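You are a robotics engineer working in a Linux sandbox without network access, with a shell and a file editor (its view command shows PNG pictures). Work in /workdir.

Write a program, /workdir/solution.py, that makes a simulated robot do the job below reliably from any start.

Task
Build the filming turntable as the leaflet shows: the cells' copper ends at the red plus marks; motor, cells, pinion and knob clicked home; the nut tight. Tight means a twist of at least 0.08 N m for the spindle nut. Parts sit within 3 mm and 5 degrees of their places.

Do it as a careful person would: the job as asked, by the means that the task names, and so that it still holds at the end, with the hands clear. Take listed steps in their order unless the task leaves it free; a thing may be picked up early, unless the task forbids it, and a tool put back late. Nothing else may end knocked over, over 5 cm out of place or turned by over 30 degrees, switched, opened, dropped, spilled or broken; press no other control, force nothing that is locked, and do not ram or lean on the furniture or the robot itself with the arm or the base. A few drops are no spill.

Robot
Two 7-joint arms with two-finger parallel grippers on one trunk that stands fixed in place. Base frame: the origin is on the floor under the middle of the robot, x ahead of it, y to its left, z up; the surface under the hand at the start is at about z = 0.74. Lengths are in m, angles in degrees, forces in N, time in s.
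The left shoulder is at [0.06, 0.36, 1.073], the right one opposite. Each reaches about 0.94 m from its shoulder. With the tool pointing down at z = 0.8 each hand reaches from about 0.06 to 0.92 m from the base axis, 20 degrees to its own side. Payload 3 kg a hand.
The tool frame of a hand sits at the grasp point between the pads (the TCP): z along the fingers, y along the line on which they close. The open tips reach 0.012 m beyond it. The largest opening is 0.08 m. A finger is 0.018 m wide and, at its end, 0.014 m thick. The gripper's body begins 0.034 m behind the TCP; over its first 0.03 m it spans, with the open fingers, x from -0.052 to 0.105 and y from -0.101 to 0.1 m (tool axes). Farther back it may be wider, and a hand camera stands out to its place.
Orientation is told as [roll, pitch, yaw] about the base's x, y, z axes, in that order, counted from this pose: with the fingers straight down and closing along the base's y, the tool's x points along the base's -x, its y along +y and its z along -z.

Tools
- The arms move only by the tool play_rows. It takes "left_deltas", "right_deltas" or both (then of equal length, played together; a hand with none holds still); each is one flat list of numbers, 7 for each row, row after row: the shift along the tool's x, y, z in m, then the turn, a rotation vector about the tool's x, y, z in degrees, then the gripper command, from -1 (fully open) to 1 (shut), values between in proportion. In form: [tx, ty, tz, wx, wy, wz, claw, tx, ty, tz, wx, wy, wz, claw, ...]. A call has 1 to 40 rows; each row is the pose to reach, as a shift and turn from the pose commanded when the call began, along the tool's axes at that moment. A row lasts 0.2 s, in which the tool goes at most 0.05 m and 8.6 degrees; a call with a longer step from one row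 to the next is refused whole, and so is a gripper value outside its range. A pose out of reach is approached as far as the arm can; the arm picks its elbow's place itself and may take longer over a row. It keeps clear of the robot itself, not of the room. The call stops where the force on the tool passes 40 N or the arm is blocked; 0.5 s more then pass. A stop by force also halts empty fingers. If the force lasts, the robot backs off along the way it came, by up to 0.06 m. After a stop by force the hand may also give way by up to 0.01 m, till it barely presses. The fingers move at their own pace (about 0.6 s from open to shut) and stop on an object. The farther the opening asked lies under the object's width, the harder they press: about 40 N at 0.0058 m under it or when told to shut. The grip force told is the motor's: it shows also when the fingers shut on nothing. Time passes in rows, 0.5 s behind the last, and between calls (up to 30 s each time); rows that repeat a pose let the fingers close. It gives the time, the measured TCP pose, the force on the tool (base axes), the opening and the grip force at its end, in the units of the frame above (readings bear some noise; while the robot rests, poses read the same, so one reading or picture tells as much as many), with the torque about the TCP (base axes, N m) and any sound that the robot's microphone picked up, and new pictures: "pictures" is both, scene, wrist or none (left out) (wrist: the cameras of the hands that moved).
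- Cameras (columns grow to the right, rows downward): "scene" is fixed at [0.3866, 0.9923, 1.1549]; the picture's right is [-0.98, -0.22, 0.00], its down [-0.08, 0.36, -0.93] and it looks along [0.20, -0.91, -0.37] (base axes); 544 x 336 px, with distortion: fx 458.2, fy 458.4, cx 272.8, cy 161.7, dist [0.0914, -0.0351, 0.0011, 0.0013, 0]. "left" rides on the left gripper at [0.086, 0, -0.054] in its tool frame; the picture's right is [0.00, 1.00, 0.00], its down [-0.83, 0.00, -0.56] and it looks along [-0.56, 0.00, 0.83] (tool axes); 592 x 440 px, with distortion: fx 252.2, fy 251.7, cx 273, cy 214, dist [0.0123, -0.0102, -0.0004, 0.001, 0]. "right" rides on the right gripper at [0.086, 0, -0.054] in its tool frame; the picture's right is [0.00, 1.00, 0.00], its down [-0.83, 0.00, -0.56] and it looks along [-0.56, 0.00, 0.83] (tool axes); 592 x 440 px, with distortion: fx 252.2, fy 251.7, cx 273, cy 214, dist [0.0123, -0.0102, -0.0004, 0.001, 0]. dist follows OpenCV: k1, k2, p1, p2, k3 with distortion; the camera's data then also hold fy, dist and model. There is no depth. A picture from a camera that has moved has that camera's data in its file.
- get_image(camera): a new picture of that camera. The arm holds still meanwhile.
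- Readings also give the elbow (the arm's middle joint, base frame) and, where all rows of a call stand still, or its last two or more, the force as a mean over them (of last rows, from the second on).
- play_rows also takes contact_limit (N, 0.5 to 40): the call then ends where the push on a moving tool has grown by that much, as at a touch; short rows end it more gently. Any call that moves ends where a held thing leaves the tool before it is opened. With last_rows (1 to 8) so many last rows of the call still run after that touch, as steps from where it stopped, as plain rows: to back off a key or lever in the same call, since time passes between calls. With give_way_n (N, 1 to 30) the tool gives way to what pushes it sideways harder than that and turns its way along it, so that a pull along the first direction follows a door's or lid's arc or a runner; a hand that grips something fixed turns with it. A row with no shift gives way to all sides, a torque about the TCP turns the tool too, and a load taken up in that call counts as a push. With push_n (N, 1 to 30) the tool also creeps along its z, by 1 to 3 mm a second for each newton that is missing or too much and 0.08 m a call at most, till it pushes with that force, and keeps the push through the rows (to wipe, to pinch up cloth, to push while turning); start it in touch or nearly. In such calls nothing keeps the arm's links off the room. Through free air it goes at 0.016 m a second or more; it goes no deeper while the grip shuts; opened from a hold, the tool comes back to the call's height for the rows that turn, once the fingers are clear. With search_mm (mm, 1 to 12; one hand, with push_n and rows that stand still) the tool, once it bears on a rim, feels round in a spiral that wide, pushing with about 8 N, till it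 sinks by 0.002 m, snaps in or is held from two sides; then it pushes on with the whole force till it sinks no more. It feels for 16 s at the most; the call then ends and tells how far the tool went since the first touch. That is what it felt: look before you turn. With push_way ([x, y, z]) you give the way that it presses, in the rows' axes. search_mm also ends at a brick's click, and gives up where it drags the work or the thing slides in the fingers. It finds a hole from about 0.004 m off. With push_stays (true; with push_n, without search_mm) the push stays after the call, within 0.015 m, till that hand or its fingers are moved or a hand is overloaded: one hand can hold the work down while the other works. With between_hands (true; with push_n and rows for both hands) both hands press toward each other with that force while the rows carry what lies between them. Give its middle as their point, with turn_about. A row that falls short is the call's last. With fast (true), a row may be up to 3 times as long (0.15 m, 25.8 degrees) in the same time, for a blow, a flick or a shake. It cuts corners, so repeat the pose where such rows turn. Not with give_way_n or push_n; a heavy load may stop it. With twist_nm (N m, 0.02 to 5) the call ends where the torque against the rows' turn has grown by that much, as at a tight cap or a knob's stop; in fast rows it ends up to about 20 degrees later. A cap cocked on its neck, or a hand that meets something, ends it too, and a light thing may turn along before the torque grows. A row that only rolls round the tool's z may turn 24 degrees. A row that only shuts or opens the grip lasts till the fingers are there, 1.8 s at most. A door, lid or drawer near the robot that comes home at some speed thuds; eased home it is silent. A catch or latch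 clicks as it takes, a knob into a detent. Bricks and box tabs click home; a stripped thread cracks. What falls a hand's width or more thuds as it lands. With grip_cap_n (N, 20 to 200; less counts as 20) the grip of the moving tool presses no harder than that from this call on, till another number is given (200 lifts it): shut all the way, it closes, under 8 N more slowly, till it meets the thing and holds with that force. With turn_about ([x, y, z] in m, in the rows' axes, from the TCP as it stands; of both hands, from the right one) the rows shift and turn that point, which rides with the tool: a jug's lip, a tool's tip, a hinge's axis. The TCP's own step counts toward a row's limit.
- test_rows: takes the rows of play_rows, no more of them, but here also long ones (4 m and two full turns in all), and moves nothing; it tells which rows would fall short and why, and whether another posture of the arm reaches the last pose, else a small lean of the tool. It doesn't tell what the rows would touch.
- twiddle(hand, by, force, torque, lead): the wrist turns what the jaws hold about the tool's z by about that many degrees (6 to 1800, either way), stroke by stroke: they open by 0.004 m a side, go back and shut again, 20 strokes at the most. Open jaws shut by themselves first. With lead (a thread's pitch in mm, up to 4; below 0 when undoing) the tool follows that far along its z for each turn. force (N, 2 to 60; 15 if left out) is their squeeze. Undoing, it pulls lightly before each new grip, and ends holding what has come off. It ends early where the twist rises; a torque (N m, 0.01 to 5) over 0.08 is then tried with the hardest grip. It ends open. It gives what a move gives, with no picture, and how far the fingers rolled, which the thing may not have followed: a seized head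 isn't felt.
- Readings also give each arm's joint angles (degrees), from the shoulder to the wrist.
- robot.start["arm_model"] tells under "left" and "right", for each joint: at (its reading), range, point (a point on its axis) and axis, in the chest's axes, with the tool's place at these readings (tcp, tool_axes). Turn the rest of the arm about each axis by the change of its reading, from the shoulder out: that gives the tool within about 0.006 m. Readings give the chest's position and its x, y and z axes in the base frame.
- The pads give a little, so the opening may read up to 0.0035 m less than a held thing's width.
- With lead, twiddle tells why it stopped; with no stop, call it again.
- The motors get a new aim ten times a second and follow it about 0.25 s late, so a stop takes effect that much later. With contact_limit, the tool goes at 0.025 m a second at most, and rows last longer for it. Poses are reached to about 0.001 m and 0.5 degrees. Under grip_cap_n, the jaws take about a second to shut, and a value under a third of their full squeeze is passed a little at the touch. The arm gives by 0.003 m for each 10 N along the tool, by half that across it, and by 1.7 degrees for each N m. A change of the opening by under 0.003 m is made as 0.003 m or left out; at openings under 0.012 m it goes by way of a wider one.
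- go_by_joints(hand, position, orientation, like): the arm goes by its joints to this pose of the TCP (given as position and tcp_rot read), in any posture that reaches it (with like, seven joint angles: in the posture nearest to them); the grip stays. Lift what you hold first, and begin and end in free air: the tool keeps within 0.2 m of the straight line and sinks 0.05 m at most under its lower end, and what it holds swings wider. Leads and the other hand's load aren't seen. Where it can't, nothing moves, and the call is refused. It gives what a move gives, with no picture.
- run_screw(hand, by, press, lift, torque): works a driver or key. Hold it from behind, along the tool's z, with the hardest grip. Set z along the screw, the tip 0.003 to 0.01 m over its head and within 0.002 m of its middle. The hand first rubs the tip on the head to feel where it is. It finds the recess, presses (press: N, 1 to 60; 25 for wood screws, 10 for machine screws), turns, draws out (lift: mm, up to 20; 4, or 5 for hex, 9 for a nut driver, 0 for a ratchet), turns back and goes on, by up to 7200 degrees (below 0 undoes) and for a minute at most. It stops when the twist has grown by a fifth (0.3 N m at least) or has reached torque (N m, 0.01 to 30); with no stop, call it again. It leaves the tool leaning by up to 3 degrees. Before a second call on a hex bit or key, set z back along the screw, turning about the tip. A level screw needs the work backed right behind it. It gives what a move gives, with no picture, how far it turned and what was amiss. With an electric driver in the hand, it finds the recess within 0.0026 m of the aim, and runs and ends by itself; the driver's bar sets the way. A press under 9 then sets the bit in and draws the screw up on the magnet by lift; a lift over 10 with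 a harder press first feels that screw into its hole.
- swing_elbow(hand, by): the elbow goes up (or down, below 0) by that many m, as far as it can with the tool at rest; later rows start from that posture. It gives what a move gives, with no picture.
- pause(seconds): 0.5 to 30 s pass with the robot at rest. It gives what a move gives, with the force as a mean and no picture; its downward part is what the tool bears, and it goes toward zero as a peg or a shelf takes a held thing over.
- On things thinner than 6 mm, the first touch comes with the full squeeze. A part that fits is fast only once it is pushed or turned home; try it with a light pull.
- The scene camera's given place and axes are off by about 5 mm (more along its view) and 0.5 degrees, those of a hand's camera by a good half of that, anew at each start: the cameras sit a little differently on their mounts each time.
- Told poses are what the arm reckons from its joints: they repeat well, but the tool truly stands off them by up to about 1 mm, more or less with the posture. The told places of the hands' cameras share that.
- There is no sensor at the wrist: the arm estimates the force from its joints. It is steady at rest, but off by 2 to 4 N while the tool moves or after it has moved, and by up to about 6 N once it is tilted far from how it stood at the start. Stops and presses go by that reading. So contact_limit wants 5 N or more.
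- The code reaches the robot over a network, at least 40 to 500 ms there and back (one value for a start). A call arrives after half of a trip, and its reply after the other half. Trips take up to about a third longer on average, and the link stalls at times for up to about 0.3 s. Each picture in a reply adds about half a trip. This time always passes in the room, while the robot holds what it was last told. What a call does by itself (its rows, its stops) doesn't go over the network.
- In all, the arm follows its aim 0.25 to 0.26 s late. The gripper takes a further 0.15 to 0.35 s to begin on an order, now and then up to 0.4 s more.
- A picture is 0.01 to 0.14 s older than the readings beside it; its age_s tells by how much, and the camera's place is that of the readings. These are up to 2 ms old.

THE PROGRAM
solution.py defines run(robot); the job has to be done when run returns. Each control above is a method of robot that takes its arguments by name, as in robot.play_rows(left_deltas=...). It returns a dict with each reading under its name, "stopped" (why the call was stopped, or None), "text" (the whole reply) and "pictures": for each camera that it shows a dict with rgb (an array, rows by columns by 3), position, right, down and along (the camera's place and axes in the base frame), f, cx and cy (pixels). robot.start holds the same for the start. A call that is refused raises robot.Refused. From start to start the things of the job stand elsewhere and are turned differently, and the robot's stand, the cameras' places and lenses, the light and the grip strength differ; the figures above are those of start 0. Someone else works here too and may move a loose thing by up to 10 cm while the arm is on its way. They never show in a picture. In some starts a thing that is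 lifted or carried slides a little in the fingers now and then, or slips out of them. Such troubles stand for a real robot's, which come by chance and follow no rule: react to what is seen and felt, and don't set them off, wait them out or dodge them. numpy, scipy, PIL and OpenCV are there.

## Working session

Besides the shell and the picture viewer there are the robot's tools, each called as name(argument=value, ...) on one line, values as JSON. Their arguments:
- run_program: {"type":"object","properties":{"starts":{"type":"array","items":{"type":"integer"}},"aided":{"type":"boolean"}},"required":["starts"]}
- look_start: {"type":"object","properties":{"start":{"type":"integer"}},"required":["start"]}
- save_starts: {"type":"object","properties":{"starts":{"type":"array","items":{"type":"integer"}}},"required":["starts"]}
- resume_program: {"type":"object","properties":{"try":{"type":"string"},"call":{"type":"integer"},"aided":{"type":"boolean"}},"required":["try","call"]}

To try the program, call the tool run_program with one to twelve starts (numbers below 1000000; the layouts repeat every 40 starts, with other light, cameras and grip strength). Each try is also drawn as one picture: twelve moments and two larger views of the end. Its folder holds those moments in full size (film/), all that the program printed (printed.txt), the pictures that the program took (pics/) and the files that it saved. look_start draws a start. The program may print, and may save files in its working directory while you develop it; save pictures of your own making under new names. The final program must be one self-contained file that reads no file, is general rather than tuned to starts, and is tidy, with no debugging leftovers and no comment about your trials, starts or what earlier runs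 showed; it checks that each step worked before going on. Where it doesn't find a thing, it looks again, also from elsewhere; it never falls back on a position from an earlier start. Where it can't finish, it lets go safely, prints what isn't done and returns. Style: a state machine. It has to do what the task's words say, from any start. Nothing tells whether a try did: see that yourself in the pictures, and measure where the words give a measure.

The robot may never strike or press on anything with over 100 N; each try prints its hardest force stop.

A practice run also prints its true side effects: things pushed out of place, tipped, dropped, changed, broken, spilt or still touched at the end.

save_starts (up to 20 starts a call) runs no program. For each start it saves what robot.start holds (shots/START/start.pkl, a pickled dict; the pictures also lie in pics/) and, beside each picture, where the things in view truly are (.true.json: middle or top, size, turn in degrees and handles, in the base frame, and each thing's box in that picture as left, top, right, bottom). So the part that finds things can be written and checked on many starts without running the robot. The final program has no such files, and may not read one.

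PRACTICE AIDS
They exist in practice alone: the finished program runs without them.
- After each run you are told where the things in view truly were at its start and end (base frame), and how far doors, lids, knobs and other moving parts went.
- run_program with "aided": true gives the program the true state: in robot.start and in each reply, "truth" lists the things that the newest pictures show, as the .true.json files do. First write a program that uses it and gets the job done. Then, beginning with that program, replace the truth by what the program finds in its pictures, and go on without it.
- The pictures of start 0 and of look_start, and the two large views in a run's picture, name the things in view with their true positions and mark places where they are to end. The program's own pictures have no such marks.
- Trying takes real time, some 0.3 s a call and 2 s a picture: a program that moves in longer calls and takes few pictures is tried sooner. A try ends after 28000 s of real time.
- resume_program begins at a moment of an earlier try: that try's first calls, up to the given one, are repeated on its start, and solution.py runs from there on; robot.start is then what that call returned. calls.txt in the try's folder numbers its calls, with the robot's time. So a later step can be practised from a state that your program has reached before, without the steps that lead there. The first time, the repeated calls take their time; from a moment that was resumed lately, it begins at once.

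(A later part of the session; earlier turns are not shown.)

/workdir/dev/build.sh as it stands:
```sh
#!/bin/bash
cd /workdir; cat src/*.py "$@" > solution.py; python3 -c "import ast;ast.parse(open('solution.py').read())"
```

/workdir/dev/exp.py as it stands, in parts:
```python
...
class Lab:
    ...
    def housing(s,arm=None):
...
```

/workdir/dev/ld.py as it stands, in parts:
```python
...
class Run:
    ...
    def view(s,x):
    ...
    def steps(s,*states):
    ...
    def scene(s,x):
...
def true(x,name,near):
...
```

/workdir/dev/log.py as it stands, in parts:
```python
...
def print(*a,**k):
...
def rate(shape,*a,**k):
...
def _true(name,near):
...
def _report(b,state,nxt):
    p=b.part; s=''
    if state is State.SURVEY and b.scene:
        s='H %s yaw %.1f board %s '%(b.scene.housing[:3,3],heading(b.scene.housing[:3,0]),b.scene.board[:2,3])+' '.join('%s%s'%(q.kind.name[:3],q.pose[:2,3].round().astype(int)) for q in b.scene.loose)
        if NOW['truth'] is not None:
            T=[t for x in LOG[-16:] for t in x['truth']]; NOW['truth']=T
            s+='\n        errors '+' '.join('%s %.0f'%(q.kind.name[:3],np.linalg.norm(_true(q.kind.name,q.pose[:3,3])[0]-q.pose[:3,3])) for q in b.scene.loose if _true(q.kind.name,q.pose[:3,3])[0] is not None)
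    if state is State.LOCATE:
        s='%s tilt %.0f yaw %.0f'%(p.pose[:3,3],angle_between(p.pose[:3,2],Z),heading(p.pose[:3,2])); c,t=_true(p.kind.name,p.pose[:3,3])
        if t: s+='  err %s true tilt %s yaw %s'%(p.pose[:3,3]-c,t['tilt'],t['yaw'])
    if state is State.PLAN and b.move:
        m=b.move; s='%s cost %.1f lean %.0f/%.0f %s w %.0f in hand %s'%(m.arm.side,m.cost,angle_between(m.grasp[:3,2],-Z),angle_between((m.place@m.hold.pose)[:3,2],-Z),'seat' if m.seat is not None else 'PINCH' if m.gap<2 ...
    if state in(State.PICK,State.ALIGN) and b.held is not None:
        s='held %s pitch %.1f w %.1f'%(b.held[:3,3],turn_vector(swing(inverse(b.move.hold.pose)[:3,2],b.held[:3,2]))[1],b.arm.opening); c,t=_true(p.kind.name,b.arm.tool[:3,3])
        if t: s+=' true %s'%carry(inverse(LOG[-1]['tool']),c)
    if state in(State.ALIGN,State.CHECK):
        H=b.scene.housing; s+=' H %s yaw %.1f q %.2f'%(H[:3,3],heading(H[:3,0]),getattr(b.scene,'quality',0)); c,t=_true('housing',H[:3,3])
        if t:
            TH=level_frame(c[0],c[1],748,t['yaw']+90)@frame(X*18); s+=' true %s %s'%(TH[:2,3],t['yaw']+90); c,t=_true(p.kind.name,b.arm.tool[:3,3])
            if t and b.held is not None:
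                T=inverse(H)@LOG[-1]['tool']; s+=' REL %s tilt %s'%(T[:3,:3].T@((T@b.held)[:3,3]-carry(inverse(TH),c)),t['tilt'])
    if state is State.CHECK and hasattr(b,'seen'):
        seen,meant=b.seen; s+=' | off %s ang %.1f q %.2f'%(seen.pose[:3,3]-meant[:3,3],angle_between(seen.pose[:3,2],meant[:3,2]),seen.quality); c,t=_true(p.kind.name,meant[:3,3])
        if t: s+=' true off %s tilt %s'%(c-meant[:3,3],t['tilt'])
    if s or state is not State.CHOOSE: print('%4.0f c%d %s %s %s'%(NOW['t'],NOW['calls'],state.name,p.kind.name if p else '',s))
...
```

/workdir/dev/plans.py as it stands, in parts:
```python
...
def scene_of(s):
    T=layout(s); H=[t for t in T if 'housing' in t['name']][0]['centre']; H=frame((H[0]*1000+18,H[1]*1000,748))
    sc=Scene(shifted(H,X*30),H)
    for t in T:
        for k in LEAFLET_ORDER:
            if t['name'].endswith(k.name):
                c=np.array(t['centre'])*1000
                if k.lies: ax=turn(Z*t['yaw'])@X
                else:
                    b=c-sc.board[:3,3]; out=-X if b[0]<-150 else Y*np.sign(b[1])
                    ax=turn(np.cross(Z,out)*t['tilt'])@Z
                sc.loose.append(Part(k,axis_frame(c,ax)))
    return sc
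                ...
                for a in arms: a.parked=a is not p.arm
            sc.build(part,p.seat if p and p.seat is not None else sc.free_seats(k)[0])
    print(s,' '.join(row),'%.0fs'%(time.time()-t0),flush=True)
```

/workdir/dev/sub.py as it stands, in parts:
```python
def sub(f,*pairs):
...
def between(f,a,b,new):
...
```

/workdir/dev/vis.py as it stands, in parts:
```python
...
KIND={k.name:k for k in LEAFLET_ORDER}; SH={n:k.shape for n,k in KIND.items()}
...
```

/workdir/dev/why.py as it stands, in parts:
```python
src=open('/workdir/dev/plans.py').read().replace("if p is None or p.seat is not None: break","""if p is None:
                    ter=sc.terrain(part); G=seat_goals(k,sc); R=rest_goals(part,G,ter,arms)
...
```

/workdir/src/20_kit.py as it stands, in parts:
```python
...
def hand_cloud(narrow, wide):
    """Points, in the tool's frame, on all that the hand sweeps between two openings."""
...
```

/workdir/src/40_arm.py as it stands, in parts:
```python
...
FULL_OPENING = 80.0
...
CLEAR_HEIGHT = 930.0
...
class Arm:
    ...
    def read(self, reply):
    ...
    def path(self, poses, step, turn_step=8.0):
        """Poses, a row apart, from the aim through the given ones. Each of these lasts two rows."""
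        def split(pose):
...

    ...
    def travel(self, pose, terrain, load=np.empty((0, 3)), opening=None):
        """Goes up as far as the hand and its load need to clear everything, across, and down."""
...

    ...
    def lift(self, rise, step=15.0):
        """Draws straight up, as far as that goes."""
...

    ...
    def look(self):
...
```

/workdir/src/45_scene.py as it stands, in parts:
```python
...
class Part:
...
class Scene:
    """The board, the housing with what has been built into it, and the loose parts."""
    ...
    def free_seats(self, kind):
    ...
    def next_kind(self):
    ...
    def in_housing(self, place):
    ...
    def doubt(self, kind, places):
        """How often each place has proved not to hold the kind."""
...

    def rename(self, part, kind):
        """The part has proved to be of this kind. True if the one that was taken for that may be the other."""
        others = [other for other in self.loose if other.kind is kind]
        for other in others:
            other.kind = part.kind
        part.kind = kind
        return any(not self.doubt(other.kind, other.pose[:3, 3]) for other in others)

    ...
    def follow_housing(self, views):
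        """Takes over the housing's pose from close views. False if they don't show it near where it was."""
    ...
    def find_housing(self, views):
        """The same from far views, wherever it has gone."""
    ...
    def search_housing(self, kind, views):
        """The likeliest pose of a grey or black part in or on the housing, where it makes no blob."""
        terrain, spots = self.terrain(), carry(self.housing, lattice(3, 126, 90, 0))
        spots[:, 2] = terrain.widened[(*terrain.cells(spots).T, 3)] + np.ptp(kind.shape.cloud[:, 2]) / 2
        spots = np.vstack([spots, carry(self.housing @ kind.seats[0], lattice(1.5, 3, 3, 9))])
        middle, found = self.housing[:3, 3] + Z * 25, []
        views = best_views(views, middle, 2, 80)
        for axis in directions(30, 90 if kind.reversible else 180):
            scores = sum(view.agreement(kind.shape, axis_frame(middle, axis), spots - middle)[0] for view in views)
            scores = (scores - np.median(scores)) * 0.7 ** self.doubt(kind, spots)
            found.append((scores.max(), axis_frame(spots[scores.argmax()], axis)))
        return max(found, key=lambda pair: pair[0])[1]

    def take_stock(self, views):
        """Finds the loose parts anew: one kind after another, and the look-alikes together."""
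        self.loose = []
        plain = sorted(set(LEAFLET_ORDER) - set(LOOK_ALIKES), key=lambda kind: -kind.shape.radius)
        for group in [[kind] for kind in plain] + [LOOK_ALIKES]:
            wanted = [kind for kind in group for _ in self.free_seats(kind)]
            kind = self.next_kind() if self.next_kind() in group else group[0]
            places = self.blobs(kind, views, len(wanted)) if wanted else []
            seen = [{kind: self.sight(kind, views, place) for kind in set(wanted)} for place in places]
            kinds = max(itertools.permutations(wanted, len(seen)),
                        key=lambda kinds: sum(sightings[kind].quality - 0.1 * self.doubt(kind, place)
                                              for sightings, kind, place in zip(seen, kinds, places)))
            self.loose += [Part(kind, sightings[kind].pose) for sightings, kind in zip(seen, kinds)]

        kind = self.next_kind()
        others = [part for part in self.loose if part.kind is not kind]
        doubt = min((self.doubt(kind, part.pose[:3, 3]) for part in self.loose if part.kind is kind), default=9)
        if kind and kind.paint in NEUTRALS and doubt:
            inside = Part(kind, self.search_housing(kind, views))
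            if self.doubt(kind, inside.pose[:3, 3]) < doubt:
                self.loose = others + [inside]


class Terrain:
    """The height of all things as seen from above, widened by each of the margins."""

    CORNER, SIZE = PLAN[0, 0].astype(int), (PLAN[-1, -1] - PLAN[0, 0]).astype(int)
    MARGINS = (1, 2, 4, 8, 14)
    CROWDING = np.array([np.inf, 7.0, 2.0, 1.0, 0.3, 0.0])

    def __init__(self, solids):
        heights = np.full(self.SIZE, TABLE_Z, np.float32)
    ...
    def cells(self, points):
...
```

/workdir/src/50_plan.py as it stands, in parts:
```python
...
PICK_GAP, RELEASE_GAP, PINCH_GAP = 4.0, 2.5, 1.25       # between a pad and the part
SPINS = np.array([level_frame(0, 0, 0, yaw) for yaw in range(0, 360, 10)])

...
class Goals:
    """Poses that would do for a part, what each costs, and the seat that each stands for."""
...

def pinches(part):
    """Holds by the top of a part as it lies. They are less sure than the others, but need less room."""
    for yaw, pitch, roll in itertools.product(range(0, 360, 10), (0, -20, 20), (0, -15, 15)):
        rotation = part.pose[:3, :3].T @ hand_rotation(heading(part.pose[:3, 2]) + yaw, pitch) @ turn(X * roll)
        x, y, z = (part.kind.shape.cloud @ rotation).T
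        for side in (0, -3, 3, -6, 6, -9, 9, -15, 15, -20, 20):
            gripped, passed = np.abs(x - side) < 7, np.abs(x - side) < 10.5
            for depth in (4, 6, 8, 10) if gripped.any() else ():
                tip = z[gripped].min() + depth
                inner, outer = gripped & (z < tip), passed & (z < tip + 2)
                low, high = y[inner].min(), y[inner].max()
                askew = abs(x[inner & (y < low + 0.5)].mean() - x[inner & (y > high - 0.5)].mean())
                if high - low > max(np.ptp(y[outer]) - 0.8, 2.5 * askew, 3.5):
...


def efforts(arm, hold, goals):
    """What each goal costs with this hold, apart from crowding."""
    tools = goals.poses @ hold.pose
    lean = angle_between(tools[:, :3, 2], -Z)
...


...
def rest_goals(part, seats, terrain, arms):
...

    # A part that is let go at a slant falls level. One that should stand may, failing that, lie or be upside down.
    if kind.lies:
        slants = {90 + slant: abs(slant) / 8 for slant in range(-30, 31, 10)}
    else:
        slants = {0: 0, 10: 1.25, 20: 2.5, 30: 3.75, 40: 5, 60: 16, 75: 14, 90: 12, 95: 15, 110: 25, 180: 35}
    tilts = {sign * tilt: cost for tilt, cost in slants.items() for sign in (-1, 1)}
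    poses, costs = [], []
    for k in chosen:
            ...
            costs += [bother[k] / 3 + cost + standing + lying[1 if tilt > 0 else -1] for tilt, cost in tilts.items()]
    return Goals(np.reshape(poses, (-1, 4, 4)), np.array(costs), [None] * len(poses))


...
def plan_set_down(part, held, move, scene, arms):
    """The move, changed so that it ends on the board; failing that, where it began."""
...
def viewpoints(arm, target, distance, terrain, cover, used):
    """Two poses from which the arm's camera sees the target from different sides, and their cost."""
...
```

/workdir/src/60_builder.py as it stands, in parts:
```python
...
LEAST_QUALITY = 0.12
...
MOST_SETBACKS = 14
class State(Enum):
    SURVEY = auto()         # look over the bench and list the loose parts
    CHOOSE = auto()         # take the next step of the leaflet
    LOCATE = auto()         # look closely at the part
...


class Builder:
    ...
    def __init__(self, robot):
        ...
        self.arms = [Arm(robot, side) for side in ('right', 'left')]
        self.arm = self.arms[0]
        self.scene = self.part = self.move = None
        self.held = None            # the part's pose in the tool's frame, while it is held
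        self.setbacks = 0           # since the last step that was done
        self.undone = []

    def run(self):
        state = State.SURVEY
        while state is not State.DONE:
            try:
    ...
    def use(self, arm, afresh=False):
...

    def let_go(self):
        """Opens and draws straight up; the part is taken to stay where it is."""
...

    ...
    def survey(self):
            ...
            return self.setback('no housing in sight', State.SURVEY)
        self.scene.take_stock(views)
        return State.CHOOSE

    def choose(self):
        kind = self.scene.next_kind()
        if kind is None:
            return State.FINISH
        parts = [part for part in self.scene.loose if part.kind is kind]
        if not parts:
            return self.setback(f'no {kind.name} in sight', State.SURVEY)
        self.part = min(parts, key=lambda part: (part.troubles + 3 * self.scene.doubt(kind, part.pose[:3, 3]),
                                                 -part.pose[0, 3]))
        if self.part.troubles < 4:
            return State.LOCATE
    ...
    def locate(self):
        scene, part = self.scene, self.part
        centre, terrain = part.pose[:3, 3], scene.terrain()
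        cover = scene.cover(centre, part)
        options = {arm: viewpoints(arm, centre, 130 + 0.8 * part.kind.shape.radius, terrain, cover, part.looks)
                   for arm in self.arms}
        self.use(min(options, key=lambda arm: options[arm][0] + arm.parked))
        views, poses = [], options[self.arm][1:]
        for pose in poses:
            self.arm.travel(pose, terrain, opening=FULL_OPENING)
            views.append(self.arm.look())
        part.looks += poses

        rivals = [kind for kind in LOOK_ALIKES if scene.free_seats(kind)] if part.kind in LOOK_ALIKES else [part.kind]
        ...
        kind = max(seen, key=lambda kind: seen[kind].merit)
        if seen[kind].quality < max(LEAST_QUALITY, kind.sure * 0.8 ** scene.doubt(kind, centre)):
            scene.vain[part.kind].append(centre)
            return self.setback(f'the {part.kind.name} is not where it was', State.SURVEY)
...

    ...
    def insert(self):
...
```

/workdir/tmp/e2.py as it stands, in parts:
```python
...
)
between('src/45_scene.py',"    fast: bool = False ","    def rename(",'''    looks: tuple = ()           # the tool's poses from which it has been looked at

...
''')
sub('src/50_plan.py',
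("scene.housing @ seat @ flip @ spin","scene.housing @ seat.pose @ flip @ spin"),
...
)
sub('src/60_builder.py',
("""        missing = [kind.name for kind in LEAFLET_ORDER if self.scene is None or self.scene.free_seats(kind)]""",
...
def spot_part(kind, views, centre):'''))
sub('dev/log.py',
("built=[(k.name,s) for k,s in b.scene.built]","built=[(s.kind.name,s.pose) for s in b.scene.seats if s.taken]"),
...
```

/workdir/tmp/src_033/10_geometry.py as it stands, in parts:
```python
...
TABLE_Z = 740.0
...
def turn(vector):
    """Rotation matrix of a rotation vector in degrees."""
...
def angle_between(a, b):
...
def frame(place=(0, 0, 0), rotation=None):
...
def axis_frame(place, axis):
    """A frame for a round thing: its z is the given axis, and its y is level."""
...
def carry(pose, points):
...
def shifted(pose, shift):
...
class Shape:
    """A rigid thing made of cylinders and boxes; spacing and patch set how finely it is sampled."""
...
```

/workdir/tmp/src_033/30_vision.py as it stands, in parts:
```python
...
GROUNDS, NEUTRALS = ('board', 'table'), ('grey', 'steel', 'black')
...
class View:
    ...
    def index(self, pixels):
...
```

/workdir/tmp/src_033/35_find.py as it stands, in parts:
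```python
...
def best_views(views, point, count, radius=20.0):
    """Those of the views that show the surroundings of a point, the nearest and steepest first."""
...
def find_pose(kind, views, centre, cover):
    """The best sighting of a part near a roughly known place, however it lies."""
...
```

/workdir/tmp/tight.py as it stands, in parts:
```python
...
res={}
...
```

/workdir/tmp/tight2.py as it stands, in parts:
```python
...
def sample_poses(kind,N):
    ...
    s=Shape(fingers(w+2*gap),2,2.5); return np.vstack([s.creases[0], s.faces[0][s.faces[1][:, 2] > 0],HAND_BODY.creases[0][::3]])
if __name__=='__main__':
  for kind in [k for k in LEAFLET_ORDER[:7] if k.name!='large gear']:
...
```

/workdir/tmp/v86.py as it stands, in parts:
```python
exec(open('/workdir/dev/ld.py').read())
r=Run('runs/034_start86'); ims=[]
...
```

```bash
cd /workdir && cat > tmp/ed.py <<'E'
import sys; sys.path.insert(0,'/workdir/dev')
from sub import *
sub('src/50_plan.py',
('''    if kind.lies:
        slants = {90 + slant: abs(slant) / 8 for slant in range(-30, 31, 10)}
    else:
        slants = {0: 0, 10: 1.25, 20: 2.5, 30: 3.75, 40: 5, 60: 16, 75: 14, 90: 12, 95: 15, 110: 25, 180: 35}
    tilts = {sign * tilt: cost for tilt, cost in slants.items() for sign in (-1, 1)}
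''','''    if kind.lies:
        tilts = {tilt: abs(tilt - 90) / 8 for tilt in range(60, 121, 10)}
    else:
        tilts = {**{tilt: tilt / 8 for tilt in range(0, 41, 10)}, 75: 14, 90: 12, 95: 15, 110: 27, 180: 40}
    tilts.update({-tilt: cost for tilt, cost in tilts.items()})
'''),
('''    return Goals(np.reshape(poses, (-1, 4, 4)), np.array(costs), [None] * len(poses))''',
'''    return Goals(np.reshape(poses, (-1, 4, 4)), np.array(costs), [None] * len(poses),
                 slant=62 if part.pose[2, 2] < -0.7 else Goals.slant)'''))
E
python3 tmp/ed.py; timeout 500 python3 tmp/flip.py 5 "small gear" knob
```

```text
small gear 180 -> 90 cost 24.6 lean 30/60 w 29 gap 4.0 seat False [ 1.5  0.  10.6] [-135.     66.04   14.3 ] 7s
small gear 90 -> 40 cost 14.1 lean 25/25 w 29 gap 4.0 seat False [2.72 0.   3.73] [-135.     66.04   13.79] 1s
small gear 180 -> 95 cost 27.1 lean 25/60 w 29 gap 4.0 seat False [ 1.27  0.   10.72] [-125.    -85.9    14.25] 6s
small gear 90 -> 40 cost 13.7 lean 25/25 w 29 gap 4.0 seat False [2.72 0.   3.73] [-125.   -145.9    13.79] 2s
small gear 180 -> 95 cost 27.1 lean 25/60 w 29 gap 4.0 seat False [ 1.27  0.   10.72] [-125.    -85.93   14.25] 7s
small gear 90 -> 40 cost 13.5 lean 30/20 w 29 gap 4.0 seat False [2.6 0.  3.5] [-125.    -85.93   13.79] 2s
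small gear 180 -> 95 cost 26.6 lean 25/60 w 29 gap 4.0 seat False [ 1.27  0.   10.72] [-135.    214.34   14.25] 7s
small gear 90 -> 40 cost 13.3 lean 30/20 w 29 gap 4.0 seat False [-2.6  0.   3.5] [-135.    -65.66   13.78] 2s
small gear 180 -> 95 cost 26.9 lean 25/60 w 29 gap 4.0 seat False [ 1.27  0.   10.72] [-125.   -176.17   14.25] 8s
small gear 90 -> 40 cost 13.7 lean 20/30 w 29 gap 4.0 seat False [-2.82  0.    3.97] [-105.   -116.17   13.78] 1s
knob 180 -> 110 cost 34.0 lean 25/45 w 22 gap 4.0 seat False [-0.85  0.    8.19] [-135.    -64.3    12.55] 8s
knob 90 -> 40 cost 10.8 lean 0/50 w 22 gap 4.0 seat False [-2.  0.  5.] [-135.   -184.3    13.18] 1s
knob 180 -> 110 cost 34.2 lean 25/45 w 22 gap 4.0 seat False [-0.85  0.    8.19] [-125.     85.69   12.55] 8s
knob 90 -> 20 cost 7.9 lean 20/50 w 22 gap 4.0 seat False [-1.88  0.    5.68] [-125.     85.69   11.27] 1s
knob 180 -> 110 cost 33.7 lean 25/45 w 22 gap 4.0 seat False [-0.85  0.    8.19] [-125.     74.57   12.55] 8s
knob 90 -> 40 cost 20.3 lean 20/30 w 22 gap 1.2 seat False [-0.   -0.   14.55] [-125.    -85.43   13.18] 3s
knob 180 -> 110 cost 33.8 lean 25/45 w 22 gap 4.0 seat False [-0.85  0.    8.19] [-135.     88.29   12.55] 6s
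knob 90 -> 90 cost 19.7 lean 14/10 w 22 gap 4.0 seat False [1.97 0.   8.35] [-135.     88.29   10.97] 2s
knob 180 -> 110 cost 33.8 lean 25/45 w 22 gap 4.0 seat False [-0.85  0.    8.19] [-135.     89.6    12.55] 6s
knob 90 -> 30 cost 11.3 lean 25/35 w 22 gap 4.0 seat False [1.81 0.   8.85] [-135.     89.6    12.42] 1s
```

```bash
cd /workdir && cat > tmp/sq.py <<'E'
exec(open('/workdir/dev/ld.py').read())
for d in sys.argv[1:]:
    r=Run(d)
    for g in r.steps('SURVEY'):
        x=g[-1]
        if x['housing'] is None or len(g)!=8: continue
        sc=r.scene(x); kind=sc.next_kind()
        if kind is None or kind.paint not in NEUTRALS: continue
        views=[r.view(y) for y in g]; T=[true(y,kind.name,0) for y in g]; T=[t for t in T if t[0] is not None]
        if not T: continue
        sc.find_housing(views); sh=Scene.search_housing; Scene.search_housing=lambda s,k,v:frame((0,0,0)); sc.take_stock(views); Scene.search_housing=sh
        P=[p for p in sc.loose if p.kind is kind]; s=''
        if P and P[0].pose[2,3]: 
            c=P[0].pose[:3,3]; v=best_views(views,c,2); s='blob err %3.0f q %.2f any %.2f'%(np.linalg.norm(c-T[0][0]),rate(kind.shape,v,P[0].pose).quality,find_pose(kind,v,c,None).quality)
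        I=sc.search_housing(kind,views); v=best_views(views,I[:3,3],2)
        print(r.name,int(x['t']),kind.name,'IN' if sc.in_housing(T[0][0]) else 'out','tilt',T[0][1]['tilt'],s,'| inside err %3.0f q %.2f'%(np.linalg.norm(I[:3,3]-T[0][0]),rate(kind.shape,v,I).quality),flush=True)
E
(timeout 570 python3 tmp/sq.py runs/034_start{76,83,86,93} > tmp/p1.txt 2>&1 &  timeout 570 python3 tmp/sq.py runs/034_start{102,104} runs/033_start{76,83,90} runs/028_start56 > tmp/p2.txt 2>&1; wait); cat tmp/p1.txt tmp/p2.txt
```

```text
034_start76 99 motor out tilt 0 blob err   1 q 0.41 any 0.41 | inside err 175 q 0.02
034_start76 727 knob IN tilt 0 blob err 436 q -0.06 any 0.46 | inside err  74 q -0.10
034_start76 763 knob IN tilt 0 blob err  97 q 0.03 any 0.33 | inside err   2 q 0.17
034_start76 803 knob IN tilt 0  | inside err   2 q 0.20
034_start76 910 platter out tilt 10 blob err   5 q 0.39 any 0.52 | inside err 197 q 0.05
034_start76 1199 plinth out tilt 0 blob err   2 q 0.68 any 0.68 | inside err 176 q 0.25
034_start83 785 knob out tilt 0 blob err   3 q 0.30 any 0.30 | inside err 421 q 0.23
034_start83 940 nut out tilt 0 blob err   3 q 0.37 any 0.54 | inside err 168 q 0.28
034_start86 890 knob IN tilt 20 blob err 446 q -0.28 any 0.15 | inside err 142 q -0.35
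034_start86 959 knob IN tilt 20 blob err  85 q 0.04 any 0.41 | inside err   4 q 0.14
034_start86 1003 knob IN tilt 20 blob err 445 q -0.18 any 0.20 | inside err 141 q -0.36
034_start86 1070 knob IN tilt 20 blob err  84 q 0.04 any 0.33 | inside err  95 q 0.11
034_start86 1117 knob IN tilt 20 blob err  84 q -0.01 any 0.26 | inside err  70 q -0.04
034_start86 1176 knob IN tilt 20 blob err  85 q -0.00 any 0.49 | inside err   5 q 0.13
034_start86 1585 plinth out tilt 180 blob err   0 q 0.71 any 0.68 | inside err 181 q 0.17
034_start93 125 motor out tilt 0 blob err   2 q 0.50 any 0.49 | inside err 272 q 0.09
034_start102 156 motor IN tilt 90  | inside err   9 q 0.08
034_start102 1142 knob IN tilt 180 blob err 398 q -0.08 any 0.25 | inside err   2 q 0.28
034_start102 1191 knob IN tilt 180 blob err 396 q -0.14 any 0.13 | inside err   2 q 0.35
034_start102 1236 knob IN tilt 180  | inside err   2 q 0.38
034_start102 1497 platter out tilt 14 blob err  15 q 0.31 any 0.51 | inside err   8 q 0.28
034_start104 130 motor IN tilt 0  | inside err   1 q 0.22
034_start104 943 knob out tilt 0 blob err   2 q 0.21 any 0.19 | inside err 352 q -0.01
034_start104 1104 nut IN tilt 0 blob err 321 q -0.16 any 0.28 | inside err  72 q 0.38
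034_start104 1138 nut IN tilt 0 blob err 314 q -0.14 any 0.40 | inside err   1 q 0.43
033_start76 698 knob IN tilt 180 blob err 407 q -0.09 any 0.44 | inside err   1 q 0.38
033_start76 760 knob IN tilt 180 blob err 283 q 0.01 any 0.27 | inside err   1 q 0.39
033_start76 803 knob IN tilt 180  | inside err   1 q 0.32
033_start76 888 knob IN tilt 180 blob err  50 q 0.03 any 0.36 | inside err   3 q 0.37
033_start76 924 knob IN tilt 180 blob err 405 q -0.06 any 0.44 | inside err   1 q 0.41
033_start76 960 knob IN tilt 180 blob err  50 q 0.02 any 0.27 | inside err   4 q 0.33
033_start90 147 motor IN tilt 0  | inside err   2 q 0.34
033_start90 849 knob out tilt 0 blob err   1 q 0.29 any 0.27 | inside err 331 q 0.10
033_start90 977 platter IN tilt 15 blob err  15 q 0.31 any 0.58 | inside err  41 q 0.29
028_start56 635 knob IN tilt 0 blob err   1 q 0.29 any 0.28 | inside err 157 q -0.10
```

```bash
cd /workdir && cat > tmp/sq2.py <<'E'
exec(open('/workdir/dev/ld.py').read())
for d in sys.argv[1:]:
    r=Run(d); g=next(r.steps('SURVEY')); x=dict(g[-1]); 
    if len(g)!=16: continue
    nxt=[y for y in r.v if y['housing'] is not None][0]; sc=r.scene(nxt); views=[r.view(y) for y in g[:4]+g[8:12]]; sc.take_stock(views); s=''
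    for p in sc.loose:
        if p.kind.paint in NEUTRALS:
            T=[true(y,p.kind.name,0) for y in g]; T=[t for t in T if t[0] is not None]; c=p.pose[:3,3]
            s+=' %s e%.0f t%.0f q%.2f'%(p.kind.name,np.linalg.norm(c-T[0][0]),T[0][1]['tilt'],rate(p.kind.shape,best_views(views,c,2),p.pose).quality)
    print(r.name,s,flush=True)
E
ls -d runs/02[3-9]*_start{47,54,68,71,74,12,31,14,7,40,79,0} 2>/dev/null | xargs -n3 -P2 timeout 500 python3 tmp/sq2.py
```

```text
023_start71  platter e3 t7 q0.46 plinth e3 t0 q0.65 nut e1 t0 q0.42 motor e1 t0 q0.34 knob e8 t90 q0.03
023_start40  platter e1 t0 q0.55 plinth e0 t0 q0.67 motor e1 t0 q0.49 knob e2 t0 q0.29 nut e9 t39 q0.20
023_start79  platter e2 t0 q0.57 plinth e1 t0 q0.67 motor e1 t0 q0.45 knob e1 t0 q0.26 nut e8 t45 q-0.03
023_start47  platter e4 t7 q0.47 plinth e1 t0 q0.73 nut e1 t0 q0.47 motor e1 t25 q0.28 knob e4 t25 q0.24
023_start54  platter e6 t8 q0.43 plinth e2 t0 q0.70 nut e2 t0 q0.51 motor e2 t20 q0.30 knob e3 t0 q0.27
027_start74  platter e7 t7 q0.45 plinth e1 t0 q0.67 nut e1 t0 q0.41 motor e2 t0 q0.26 knob e4 t90 q-0.06
029_start68  platter e2 t7 q0.48 plinth e1 t0 q0.59 nut e1 t0 q0.49 motor e2 t21 q0.22 knob e2 t0 q0.26Traceback (most recent call last):
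  File "/workdir/tmp/sq2.py", line 3, in <module>
    r=Run(d); g=next(r.steps('SURVEY')); x=dict(g[-1]);
  File "<string>", line 4, in __init__
FileNotFoundError: [Errno 2] No such file or directory: 'runs/024_start71/log.pkl'
Traceback (most recent call last):
  File "/workdir/tmp/sq2.py", line 3, in <module>
    r=Run(d); g=next(r.steps('SURVEY')); x=dict(g[-1]);
  File "<string>", line 4, in __init__
FileNotFoundError: [Errno 2] No such file or directory: 'runs/025_start71/log.pkl'
```

```bash
cd /workdir && cat > tmp/ed.py <<'E'
import sys; sys.path.insert(0,'/workdir/dev')
from sub import *
between('src/45_scene.py','''
        kind = self.next_kind()
        others = [part for part''','''class Terrain''','''

''')
sub('src/45_scene.py',
('''    def rename(self, part, kind):''','''    def least_doubt(self, kind):
        return min((self.doubt(kind, part.pose[:3, 3]) for part in self.loose if part.kind is kind), default=np.inf)

    def rename(self, part, kind):'''),
('''        """The likeliest pose of a grey or black part in or on the housing, where it makes no blob."""''',
 '''        """The best sighting of a grey or black part in or on the housing, where it makes no blob."""'''),
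('''        views = best_views(views, middle, 2, 80)
''',''),
('''        return max(found, key=lambda pair: pair[0])[1]
''','''        centre = max(found, key=lambda pair: pair[0])[1]
        return find_pose(kind, views, centre, self.cover(centre))
'''),
('''            found.append((scores.max(), axis_frame(spots[scores.argmax()], axis)))
''','''            found.append((scores.max(), spots[scores.argmax()]))
'''))
sub('src/60_builder.py',
('''    CHOOSE = auto()         # take''','''    SCOUR = auto()          # look into the housing for a part that may have fallen there
    CHOOSE = auto()         # take'''),
('''    def let_go(self):''','''    def look_around(self, centre, distance, cover, used=()):
        """Two views of a place from different sides, by the arm that has it easier."""
        terrain, views = self.scene.terrain(), []
        options = {arm: viewpoints(arm, centre, distance, terrain, cover, used) for arm in self.arms}
        self.use(min(options, key=lambda arm: options[arm][0] + arm.parked))
        for pose in options[self.arm][1:]:
            self.arm.travel(pose, terrain, opening=FULL_OPENING)
            views.append(self.arm.look())
        return views

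    def let_go(self):'''),
('''        self.scene.take_stock(views)
        return State.CHOOSE
''','''        self.scene.take_stock(views)
        kind = self.scene.next_kind()
        return State.SCOUR if kind and kind.paint in NEUTRALS and self.scene.least_doubt(kind) else State.CHOOSE

    def scour(self):
        scene, kind = self.scene, self.scene.next_kind()
        views = self.look_around(scene.housing[:3, 3] + Z * 20, 190, Shape([]), self.part.looks if self.part else ())
        scene.follow_housing(views)
        seen = scene.search_housing(kind, views)
        if seen.quality > 0.7 * kind.sure and scene.doubt(kind, seen.pose[:3, 3]) <= scene.least_doubt(kind):
            scene.loose = [part for part in scene.loose if part.kind is not kind] + [Part(kind, seen.pose)]
        return State.CHOOSE
'''),
('''        centre, terrain = part.pose[:3, 3], scene.terrain()
        cover = scene.cover(centre, part)
        options = {arm: viewpoints(arm, centre, 130 + 0.8 * part.kind.shape.radius, terrain, cover, part.looks)
                   for arm in self.arms}
        self.use(min(options, key=lambda arm: options[arm][0] + arm.parked))
        views, poses = [], options[self.arm][1:]
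        for pose in poses:
            self.arm.travel(pose, terrain, opening=FULL_OPENING)
            views.append(self.arm.look())
        part.looks += poses
''','''        centre, cover = part.pose[:3, 3], scene.cover(part.pose[:3, 3], part)
        views = self.look_around(centre, 130 + 0.8 * part.kind.shape.radius, cover, part.looks)
        part.looks += tuple(view.tool for view in views)
'''),
('''        if seen[kind].quality < max(LEAST_QUALITY, kind.sure * 0.8 ** scene.doubt(kind, centre)):
''','''        sunk = carry(seen[kind].pose, kind.shape.cloud)[:, 2].min() < TABLE_Z - 4
        if sunk or seen[kind].quality < max(LEAST_QUALITY, kind.sure * 0.8 ** scene.doubt(kind, centre)):
'''),
('''        arm = self.arm
        if arm.shut or arm.asked_opening > 0:
            self.held = None
        arm.lift(min(30, CLEAR_HEIGHT - arm.aim[2, 3]))
        if self.held is None:
            return State.SURVEY if self.setbacks <= MOST_SETBACKS else State.FINISH
        self.move = plan_set_down(self.part, self.held, self.move, self.scene, self.arms)
        return State.SET_DOWN
''','''        arm, part, scene = self.arm, self.part, self.scene
        lost = self.held is not None and (arm.shut or arm.asked_opening > 0)
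        if lost:
            self.held = None
            scene.loose.remove(part)
        arm.lift(min(30, CLEAR_HEIGHT - arm.aim[2, 3]))
        if self.held is not None:
            self.move = plan_set_down(part, self.held, self.move, scene, self.arms)
            return State.SET_DOWN
        if self.setbacks > MOST_SETBACKS:
            return State.FINISH
        fell_in = lost and part.kind.paint in NEUTRALS and scene.in_housing(arm.tool[:3, 3])
        return State.SCOUR if fell_in else State.SURVEY
'''))
E
python3 tmp/ed.py; sed -n '/def take_stock/,/class Terrain/p' src/45_scene.py; awk 'length>120{print FILENAME": "FNR}' src/*.py
```

```text
    def take_stock(self, views):
        """Finds the loose parts anew: one kind after another, and the look-alikes together."""
        self.loose = []
        plain = sorted(set(LEAFLET_ORDER) - set(LOOK_ALIKES), key=lambda kind: -kind.shape.radius)
        for group in [[kind] for kind in plain] + [LOOK_ALIKES]:
            wanted = [kind for kind in group for _ in self.free_seats(kind)]
            kind = self.next_kind() if self.next_kind() in group else group[0]
            places = self.blobs(kind, views, len(wanted)) if wanted else []
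            seen = [{kind: self.sight(kind, views, place) for kind in set(wanted)} for place in places]
            kinds = max(itertools.permutations(wanted, len(seen)),
                        key=lambda kinds: sum(sightings[kind].quality - 0.1 * self.doubt(kind, place)
                                              for sightings, kind, place in zip(seen, kinds, places)))
            self.loose += [Part(kind, sightings[kind].pose) for sightings, kind in zip(seen, kinds)]


class Terrain:
```

```bash
cd /workdir && cat > tmp/ed.py <<'E'
import sys; sys.path.insert(0,'/workdir/dev')
from sub import *
sub('src/60_builder.py',
('''        if seen.quality > 0.7 * kind.sure and scene.doubt(kind, seen.pose[:3, 3]) <= scene.least_doubt(kind):
''','''        tried = sum(scene.in_housing(place) for place in scene.vain[kind])
        if seen.quality > 0.7 * kind.sure and tried < 2 * scene.least_doubt(kind):
'''))
sub('dev/plans.py',('sc=Scene(shifted(H,X*30),H)','sc=Scene(shifted(H,X*30),H,[np.array([60,360,1073.]),np.array([60,-360,1073.])])'),("p.seat if p and p.seat is not None else sc.free_seats(k)[0]","p.seat if p and p.seat is not None else sc.free_seats(k)[0]"))
sub('dev/log.py',("    if state is State.LOCATE:\n","""    if state is State.SCOUR:
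        s=' '.join('%s%s'%(q.kind.name,q.pose[:3,3]) for q in b.scene.loose if q.kind is b.scene.next_kind()); c,t=_true(b.scene.next_kind().name,0)
        if t: s+=' true %s tilt %s'%(c,t['tilt'])
    if state is State.LOCATE:
"""))
E
python3 tmp/ed.py; cat > tmp/pl.py <<'E'
exec(open('/workdir/dev/ld.py').read())
for d in sys.argv[1:]:
    r=Run(d); k=KIND['plinth']
    for n,g in enumerate(g for g in r.steps('LOCATE') if g[0]['kind']=='plinth' and len(g)==2):
        if n>1: break
        x=g[0]; c,t=true(x,'plinth',0); views=[r.view(y) for y in g]; t0=time.time(); s=find_pose(k,views,x['part'][:3,3],None)
        o=rate(k.shape,views,s.pose@frame((0,0,1),turn(Y*180)))
        print(r.name,'true tilt',t['tilt'],'seen %.0f'%angle_between(s.pose[:3,2],Z),'err',s.pose[:3,3]-c,'q %.2f ev %.0f other way %.0f'%(s.quality,s.evidence,o.evidence),'%.1fs'%(time.time()-t0),flush=True)
E
(ls -d runs/029* runs/028* runs/034_start{76,86} | xargs -n30 timeout 500 python3 tmp/pl.py > tmp/p1.txt 2>&1 & timeout 550 python3 dev/plans.py > tmp/p2.txt 2>&1; wait); cat tmp/p1.txt tmp/p2.txt
```

```text
028_start41 true tilt 0 seen 0 err [ 0.18 -0.29 -0.15] q 0.78 ev 704 other way 597 2.3s
028_start41 true tilt 0 seen 0 err [ 0.54 -0.17 -0.79] q 0.60 ev 556 other way 447 2.6s
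028_start42 true tilt 0 seen 0 err [-1.17 -1.4  -0.01] q 0.77 ev 709 other way 593 2.4s
028_start43 true tilt 0 seen 0 err [-0.4  -0.07 -0.08] q 0.80 ev 719 other way 622 2.4s
028_start46 true tilt 0 seen 0 err [-0.38 -0.18 -0.04] q 0.82 ev 756 other way 643 1.9s
028_start50 true tilt 0 seen 0 err [ 0.84 -1.71 -0.23] q 0.75 ev 634 other way 515 2.2s
028_start51 true tilt 0 seen 0 err [-0.28  0.95  0.06] q 0.79 ev 728 other way 616 2.3s
028_start55 true tilt 0 seen 0 err [-0.82 -0.66 -0.28] q 0.75 ev 692 other way 572 1.9s
028_start56 true tilt 0 seen 0 err [ 0.34 -0.54  0.03] q 0.81 ev 729 other way 615 2.2s
028_start77 true tilt 0 seen 0 err [-0.66  1.53  0.24] q 0.68 ev 566 other way 467 1.7s
028_start78 true tilt 0 seen 70 err [ -0.09  42.41 -21.97] q -0.21 ev -135 other way -147 1.8s
028_start78 true tilt 0 seen 0 err [ 0.29 -0.2  -0.54] q 0.77 ev 708 other way 595 2.1s
029_start57 true tilt 0 seen 0 err [-0.35  0.8   0.04] q 0.77 ev 704 other way 583 1.6s
029_start58 true tilt 0 seen 0 err [ 0.55  0.41 -0.24] q 0.78 ev 722 other way 609 2.3s
029_start59 true tilt 0 seen 0 err [-0.01  0.28  0.19] q 0.78 ev 720 other way 601 2.2s
029_start60 true tilt 0 seen 0 err [-0.03  0.22  0.22] q 0.77 ev 705 other way 612 2.2s
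029_start61 true tilt 0 seen 0 err [0.91 0.13 0.18] q 0.81 ev 733 other way 641 2.1s
029_start62 true tilt 0 seen 0 err [0.67 0.09 0.08] q 0.75 ev 677 other way 585 2.1s
029_start63 true tilt 0 seen 0 err [-0.45  1.53  0.23] q 0.78 ev 715 other way 588 2.0s
029_start64 true tilt 0 seen 0 err [ 0.18  0.36 -0.17] q 0.80 ev 731 other way 639 2.5s
029_start66 true tilt 0 seen 0 err [-0.08  0.4  -0.35] q 0.75 ev 675 other way 584 2.0s
029_start67 true tilt 0 seen 0 err [ 0.66  0.65 -0.4 ] q 0.79 ev 728 other way 624 2.3s
029_start68 true tilt 0 seen 0 err [1.27 0.43 0.43] q 0.74 ev 627 other way 507 2.1s
029_start69 true tilt 0 seen 0 err [-0.11  0.05 -0.06] q 0.77 ev 697 other way 612 2.3s
034_start76 true tilt 0 seen 0 err [ 1.   -0.82 -0.1 ] q 0.80 ev 731 other way 673 2.1s
034_start76 true tilt 0 seen 0 err [ 0.3  -0.83  0.17] q 0.78 ev 713 other way 607 2.0s
034_start86 true tilt 0 seen 0 err [-0.45 -0.05 -0.32] q 0.78 ev 714 other way 603 2.5s
034_start86 true tilt 180 seen 180 err [-0.37 -0.1   0.27] q 0.68 ev 878 other way 662 2.4s
0 lar(r5/0):l2.0/0/0 rol(l9/20):l2.0/0/0 rol(l4/0):l2.3/0/0 nut(r7/29):l1.4/0/0 13s
1 cel(l8/0):l4.8/15/15 rol(l7/0):l2.3/0/0 rol(l11/20):l4.3/0/0 13s
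2 rol(l7/0):l2.6/0/0 rol:r9.4/15/15 rol(l11/20):r3.4/0/0 11s
3 cel:l7.1/18/15 rol(l10/20):r2.1/0/0 rol(l8/0):l4.5/0/0 9s
4 rol(l9/10):l2.5/0/0 rol(l7/0):l4.5/0/0 11s
5 cel(l9/0):l4.8/15/15 rol(l6/0):l2.4/0/0 rol(l7/0):l3.4/0/0 10s
6 cel(r6/0):r4.7/15/15 rol(r9/10):r2.5/0/0 10s
7 cel(l8/0):l4.8/15/15 rol(l7/0):r2.0/0/0 rol(r5/0):r2.3/0/0 11s
8 cel(r7/0):l4.8/15/15 rol(l5/0):r2.5/0/0 rol(r10/25):r2.3/0/0 9s
9 cel(l6/0):l4.8/15/15 cel(l8/0):l5.7/15/15 rol(l12/20):r2.3/0/0 rol(r14/30):r2.8/0/0 rol(l5/0):l3.1/0/0 13s
10 cel(l8/0):l5.1/15/15 rol:l7.0/10/10 rol(l10/10):l4.5/0/0 nut(r6/5):l1.5/0/0 pli:l6.6/25/25 11s
11 cel(r5/0):l4.8/15/15 cel(l9/0):l5.7/15/15 rol(l9/20):r2.8/0/0 rol(l5/0):r2.8/0/0 11s
12 cel(l8/0):l4.8/15/15 rol(l6/0):r2.0/0/0 rol(r5/0):l2.5/0/0 rol(l5/0):r3.2/0/0 kno(l9/50):r0.3/0/0 11s
13 cel(l5/0):l4.3/15/15 rol(l7/0):l3.4/0/0 7s
14 rol(r7/10):r2.0/0/0 rol(l9/20):r2.8/0/0 7s
15 cel(l6/0):l5.2/15/15 rol(l5/0):r2.5/0/0 rol(l5/0):r2.3/0/0 8s
16 rol(l6/0):r2.2/0/0 rol(l6/0):l2.5/0/0 8s
17 cel(l7/0):l5.0/15/15 rol(l9/10):r2.5/0/0 rol(l5/0):r3.4/0/0 9s
18 cel(l8/0):l5.1/15/15 rol(l5/0):r2.0/0/0 7s
19 rol(r5/0):l2.5/0/0 rol(l6/0):r3.2/0/0 9s
20 cel(l6/0):l4.8/15/15 rol(l10/20):r2.5/0/0 9s
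21 cel(r7/0):l5.2/15/15 rol(r6/0):r2.0/0/0 rol(r9/20):r2.3/0/0 12s
22 cel(l6/0):l4.8/15/15 cel(l8/0):l5.0/15/15 rol(r10/20):r2.0/0/0 rol:l7.1/10/10 rol(l7/0):r4.2/0/0 11s
23 rol(l5/0):l2.6/0/0 rol(r9/20):r2.5/0/0 rol(l12/10):r3.5/0/0 nut(r7/10):l2.1/0/0 10s
24 rol(l5/0):l2.6/0/0 rol(l11/20):r2.5/0/0 rol(l11/20):r3.4/0/0 9s
25 cel(l10/0):l4.8/15/15 rol(l9/10):r3.3/0/0 14s
26 cel(l6/0):l4.8/15/15 cel(l7/0):l4.3/15/15 rol(l5/0):r2.0/0/0 rol(l5/0):l2.5/0/0 rol:l7.0/10/10 13s
27 cel(l6/0):l4.8/15/15 cel(l6/0):l4.3/15/15 rol(l6/0):l3.4/0/0 11s
28 cel(l7/0):l5.1/15/15 cel(l8/5):l4.6/15/15 rol(l7/0):l2.5/0/0 12s
29 cel(l7/0):l4.4/15/15 lar:r6.7/15/15 rol(l10/25):l2.3/0/0 rol(l12/25):l4.3/0/0 11s
30 cel(r7/0):l4.8/15/15 rol(l7/10):l2.5/0/0 rol(l7/0):r3.2/0/0 9s
31 rol:l6.6/5/5 rol:l6.6/10/10 kno(l9/50):l0.3/0/0 nut(r5/0):l1.4/0/0 7s
32  5s
33 rol:l8.7/10/10 5s
34 rol:l6.6/10/10 rol(l4/0):l2.3/0/0 rol(l12/30):l4.3/0/0 kno(l8/50):l0.3/0/0 nut(r6/5):l1.4/0/0 pli(r5/15):l0.6/0/0 10s
35 rol(l7/10):r2.0/0/0 rol(l5/0):l2.5/0/0 7s
36 cel(r5/0):l4.8/15/15 rol(r7/10):l2.5/0/0 rol(l6/0):r3.2/0/0 8s
37 rol(l12/20):r2.4/0/0 rol:l8.1/0/0 rol(r21/40):l7.5/5/5 pli:l8.3/25/25 12s
38 rol(l4/0):l2.5/0/0 rol(l9/20):r3.2/0/0 7s
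39 cel:l9.6/20/20 rol(l18/30):l4.0/0/0 rol(r19/30):r5.3/0/0 nut(r8/15):r2.7/0/0 15s
```

```bash
cd /workdir && cat > tmp/tight3.py <<'E'
exec(open('/workdir/tmp/tight2.py').read().split("if __name__")[0])
import inspect
src=open('/workdir/src/50_plan.py').read(); src=src[src.index('def pinches'):src.index('def efforts')]
exec(src.replace('def pinches','def pinches40').replace('(0, -20, 20), (0, -15, 15)','(0, -15, 15, -30, 30, -45, 45), (0, -10, 10, -20, 20)').replace('range(0, 360, 10)','range(0, 180, 10)'))
exec(src.replace('range(0, 360, 10)','range(0, 180, 10)'))
@lru_cache(None)
def tipc(w,gap):
    c=hand_cloud(w,w+2*gap); return c[c[:,2]>-30]
def ok(P,Hs,T,gap,m):
    h=T.widened[...,0] if m else T.heights
    for hold in Hs:
        pts=carry(P@hold.pose,tipc(hold.width,gap)); k=T.cells(pts)
        if (pts[:,2]-h[k[:,0],k[:,1]]).min()>0.7: return True
    return False
for kind in [KIND[n] for n in sys.argv[2:]]:
    S=list(sample_poses(kind,N)); res={}
    for sc,T,P,tilt,xy in S:
        A=list(pinches(Part(kind,P))); B=None
        for gap,m in ((1.25,1),(1.25,0),(0.5,0)):
            a=ok(P,A,T,gap,m)
            if not a and B is None: B=list(pinches40(Part(kind,P)))
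            res.setdefault((gap,m,'20'),[]).append(a); res.setdefault((gap,m,'45'),[]).append(a or ok(P,B,T,gap,m))
    print(kind.name,len(S),{k:v.count(False) for k,v in res.items()},flush=True)
E
(timeout 570 python3 tmp/tight3.py 20 roller cell > tmp/p1.txt 2>&1 & timeout 570 python3 tmp/tight3.py 20 pinion knob "small gear" > tmp/p2.txt 2>&1; wait); cat tmp/p1.txt tmp/p2.txt
```

```text
roller 20 {(1.25, 1, '20'): 11, (1.25, 1, '45'): 10, (1.25, 0, '20'): 9, (1.25, 0, '45'): 8, (0.5, 0, '20'): 8, (0.5, 0, '45'): 6}
cell 20 {(1.25, 1, '20'): 4, (1.25, 1, '45'): 3, (1.25, 0, '20'): 3, (1.25, 0, '45'): 2, (0.5, 0, '20'): 2, (0.5, 0, '45'): 2}
pinion 20 {(1.25, 1, '20'): 12, (1.25, 1, '45'): 9, (1.25, 0, '20'): 8, (1.25, 0, '45'): 7, (0.5, 0, '20'): 8, (0.5, 0, '45'): 7}
knob 20 {(1.25, 1, '20'): 10, (1.25, 1, '45'): 10, (1.25, 0, '20'): 8, (1.25, 0, '45'): 7, (0.5, 0, '20'): 6, (0.5, 0, '45'): 6}
small gear 20 {(1.25, 1, '20'): 3, (1.25, 1, '45'): 3, (1.25, 0, '20'): 2, (1.25, 0, '45'): 2, (0.5, 0, '20'): 2, (0.5, 0, '45'): 1}
```

```bash
cd /workdir && cat tmp/presslab.py | head -50; grep -n "" runs/034_start103/calls.txt | sed -n '208,216p' | cut -c1-160; python3 -c "import mujoco" 2>&1 | tail -1
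```

```text
import numpy as np
from scipy.spatial.transform import Rotation
np.set_printoptions(precision=1,suppress=True,linewidth=200)
S='right'
def state(r):
    p=1000*np.array(r[S+'_position']); R=Rotation.from_euler('xyz',r[S+'_tcp_rot'],degrees=True).as_matrix()@np.diag([-1.,1,-1])
    return p,R
def say(lab,r):
    p,R=state(r); o=p-[60,-360,0]; o[2]=0; o/=np.linalg.norm(o); t=np.cross([0,0,1],o); F=np.array(r.get(S+'_mean force') or r[S+'_ft_force'])
    ex=[l[:150] for l in r['text'].split('\n') if l.startswith(('heard','stopped')) or 'went' in l or 'gave' in l]
    print(lab,'t %.1f'%r['time_s'],p,np.array(r[S+'_tcp_rot']),'F',np.array([F@o,F@t,F[2]]),'T',np.array(r[S+'_torque']).round(2).tolist(),'w %.1f g %.0f'%(1000*r[S+'_gripper_width'],r[S+'_grasp_force']),*ex)
    return o
def still(robot,n,claw=1,**kw):
    return robot.play_rows(**{S+'_deltas':[0,0,0,0,0,0,claw]*n},**kw)
def motor(robot):
    r=robot.get_image(camera=S); print([(t['name'][-8:],t['centre'],t['tilt']) for t in r.get('truth') or [] if t['name'].endswith(('motor','housing'))])
208:208 343.2 s play_rows
209:209 343.3 s get_image
210:210 347.1 s play_rows
211:211 348.3 s swing_elbow
212:212 348.4 s get_image
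213:213 355.7 s play_rows
214:214 355.8 s get_image
215:215 359.5 s play_rows
216:216 363.1 s play_rows
```

```bash
cd /workdir; cp -r src tmp/src_035; dev/build.sh dev/log.py tmp/drops.py
```

```text
(no output)
```

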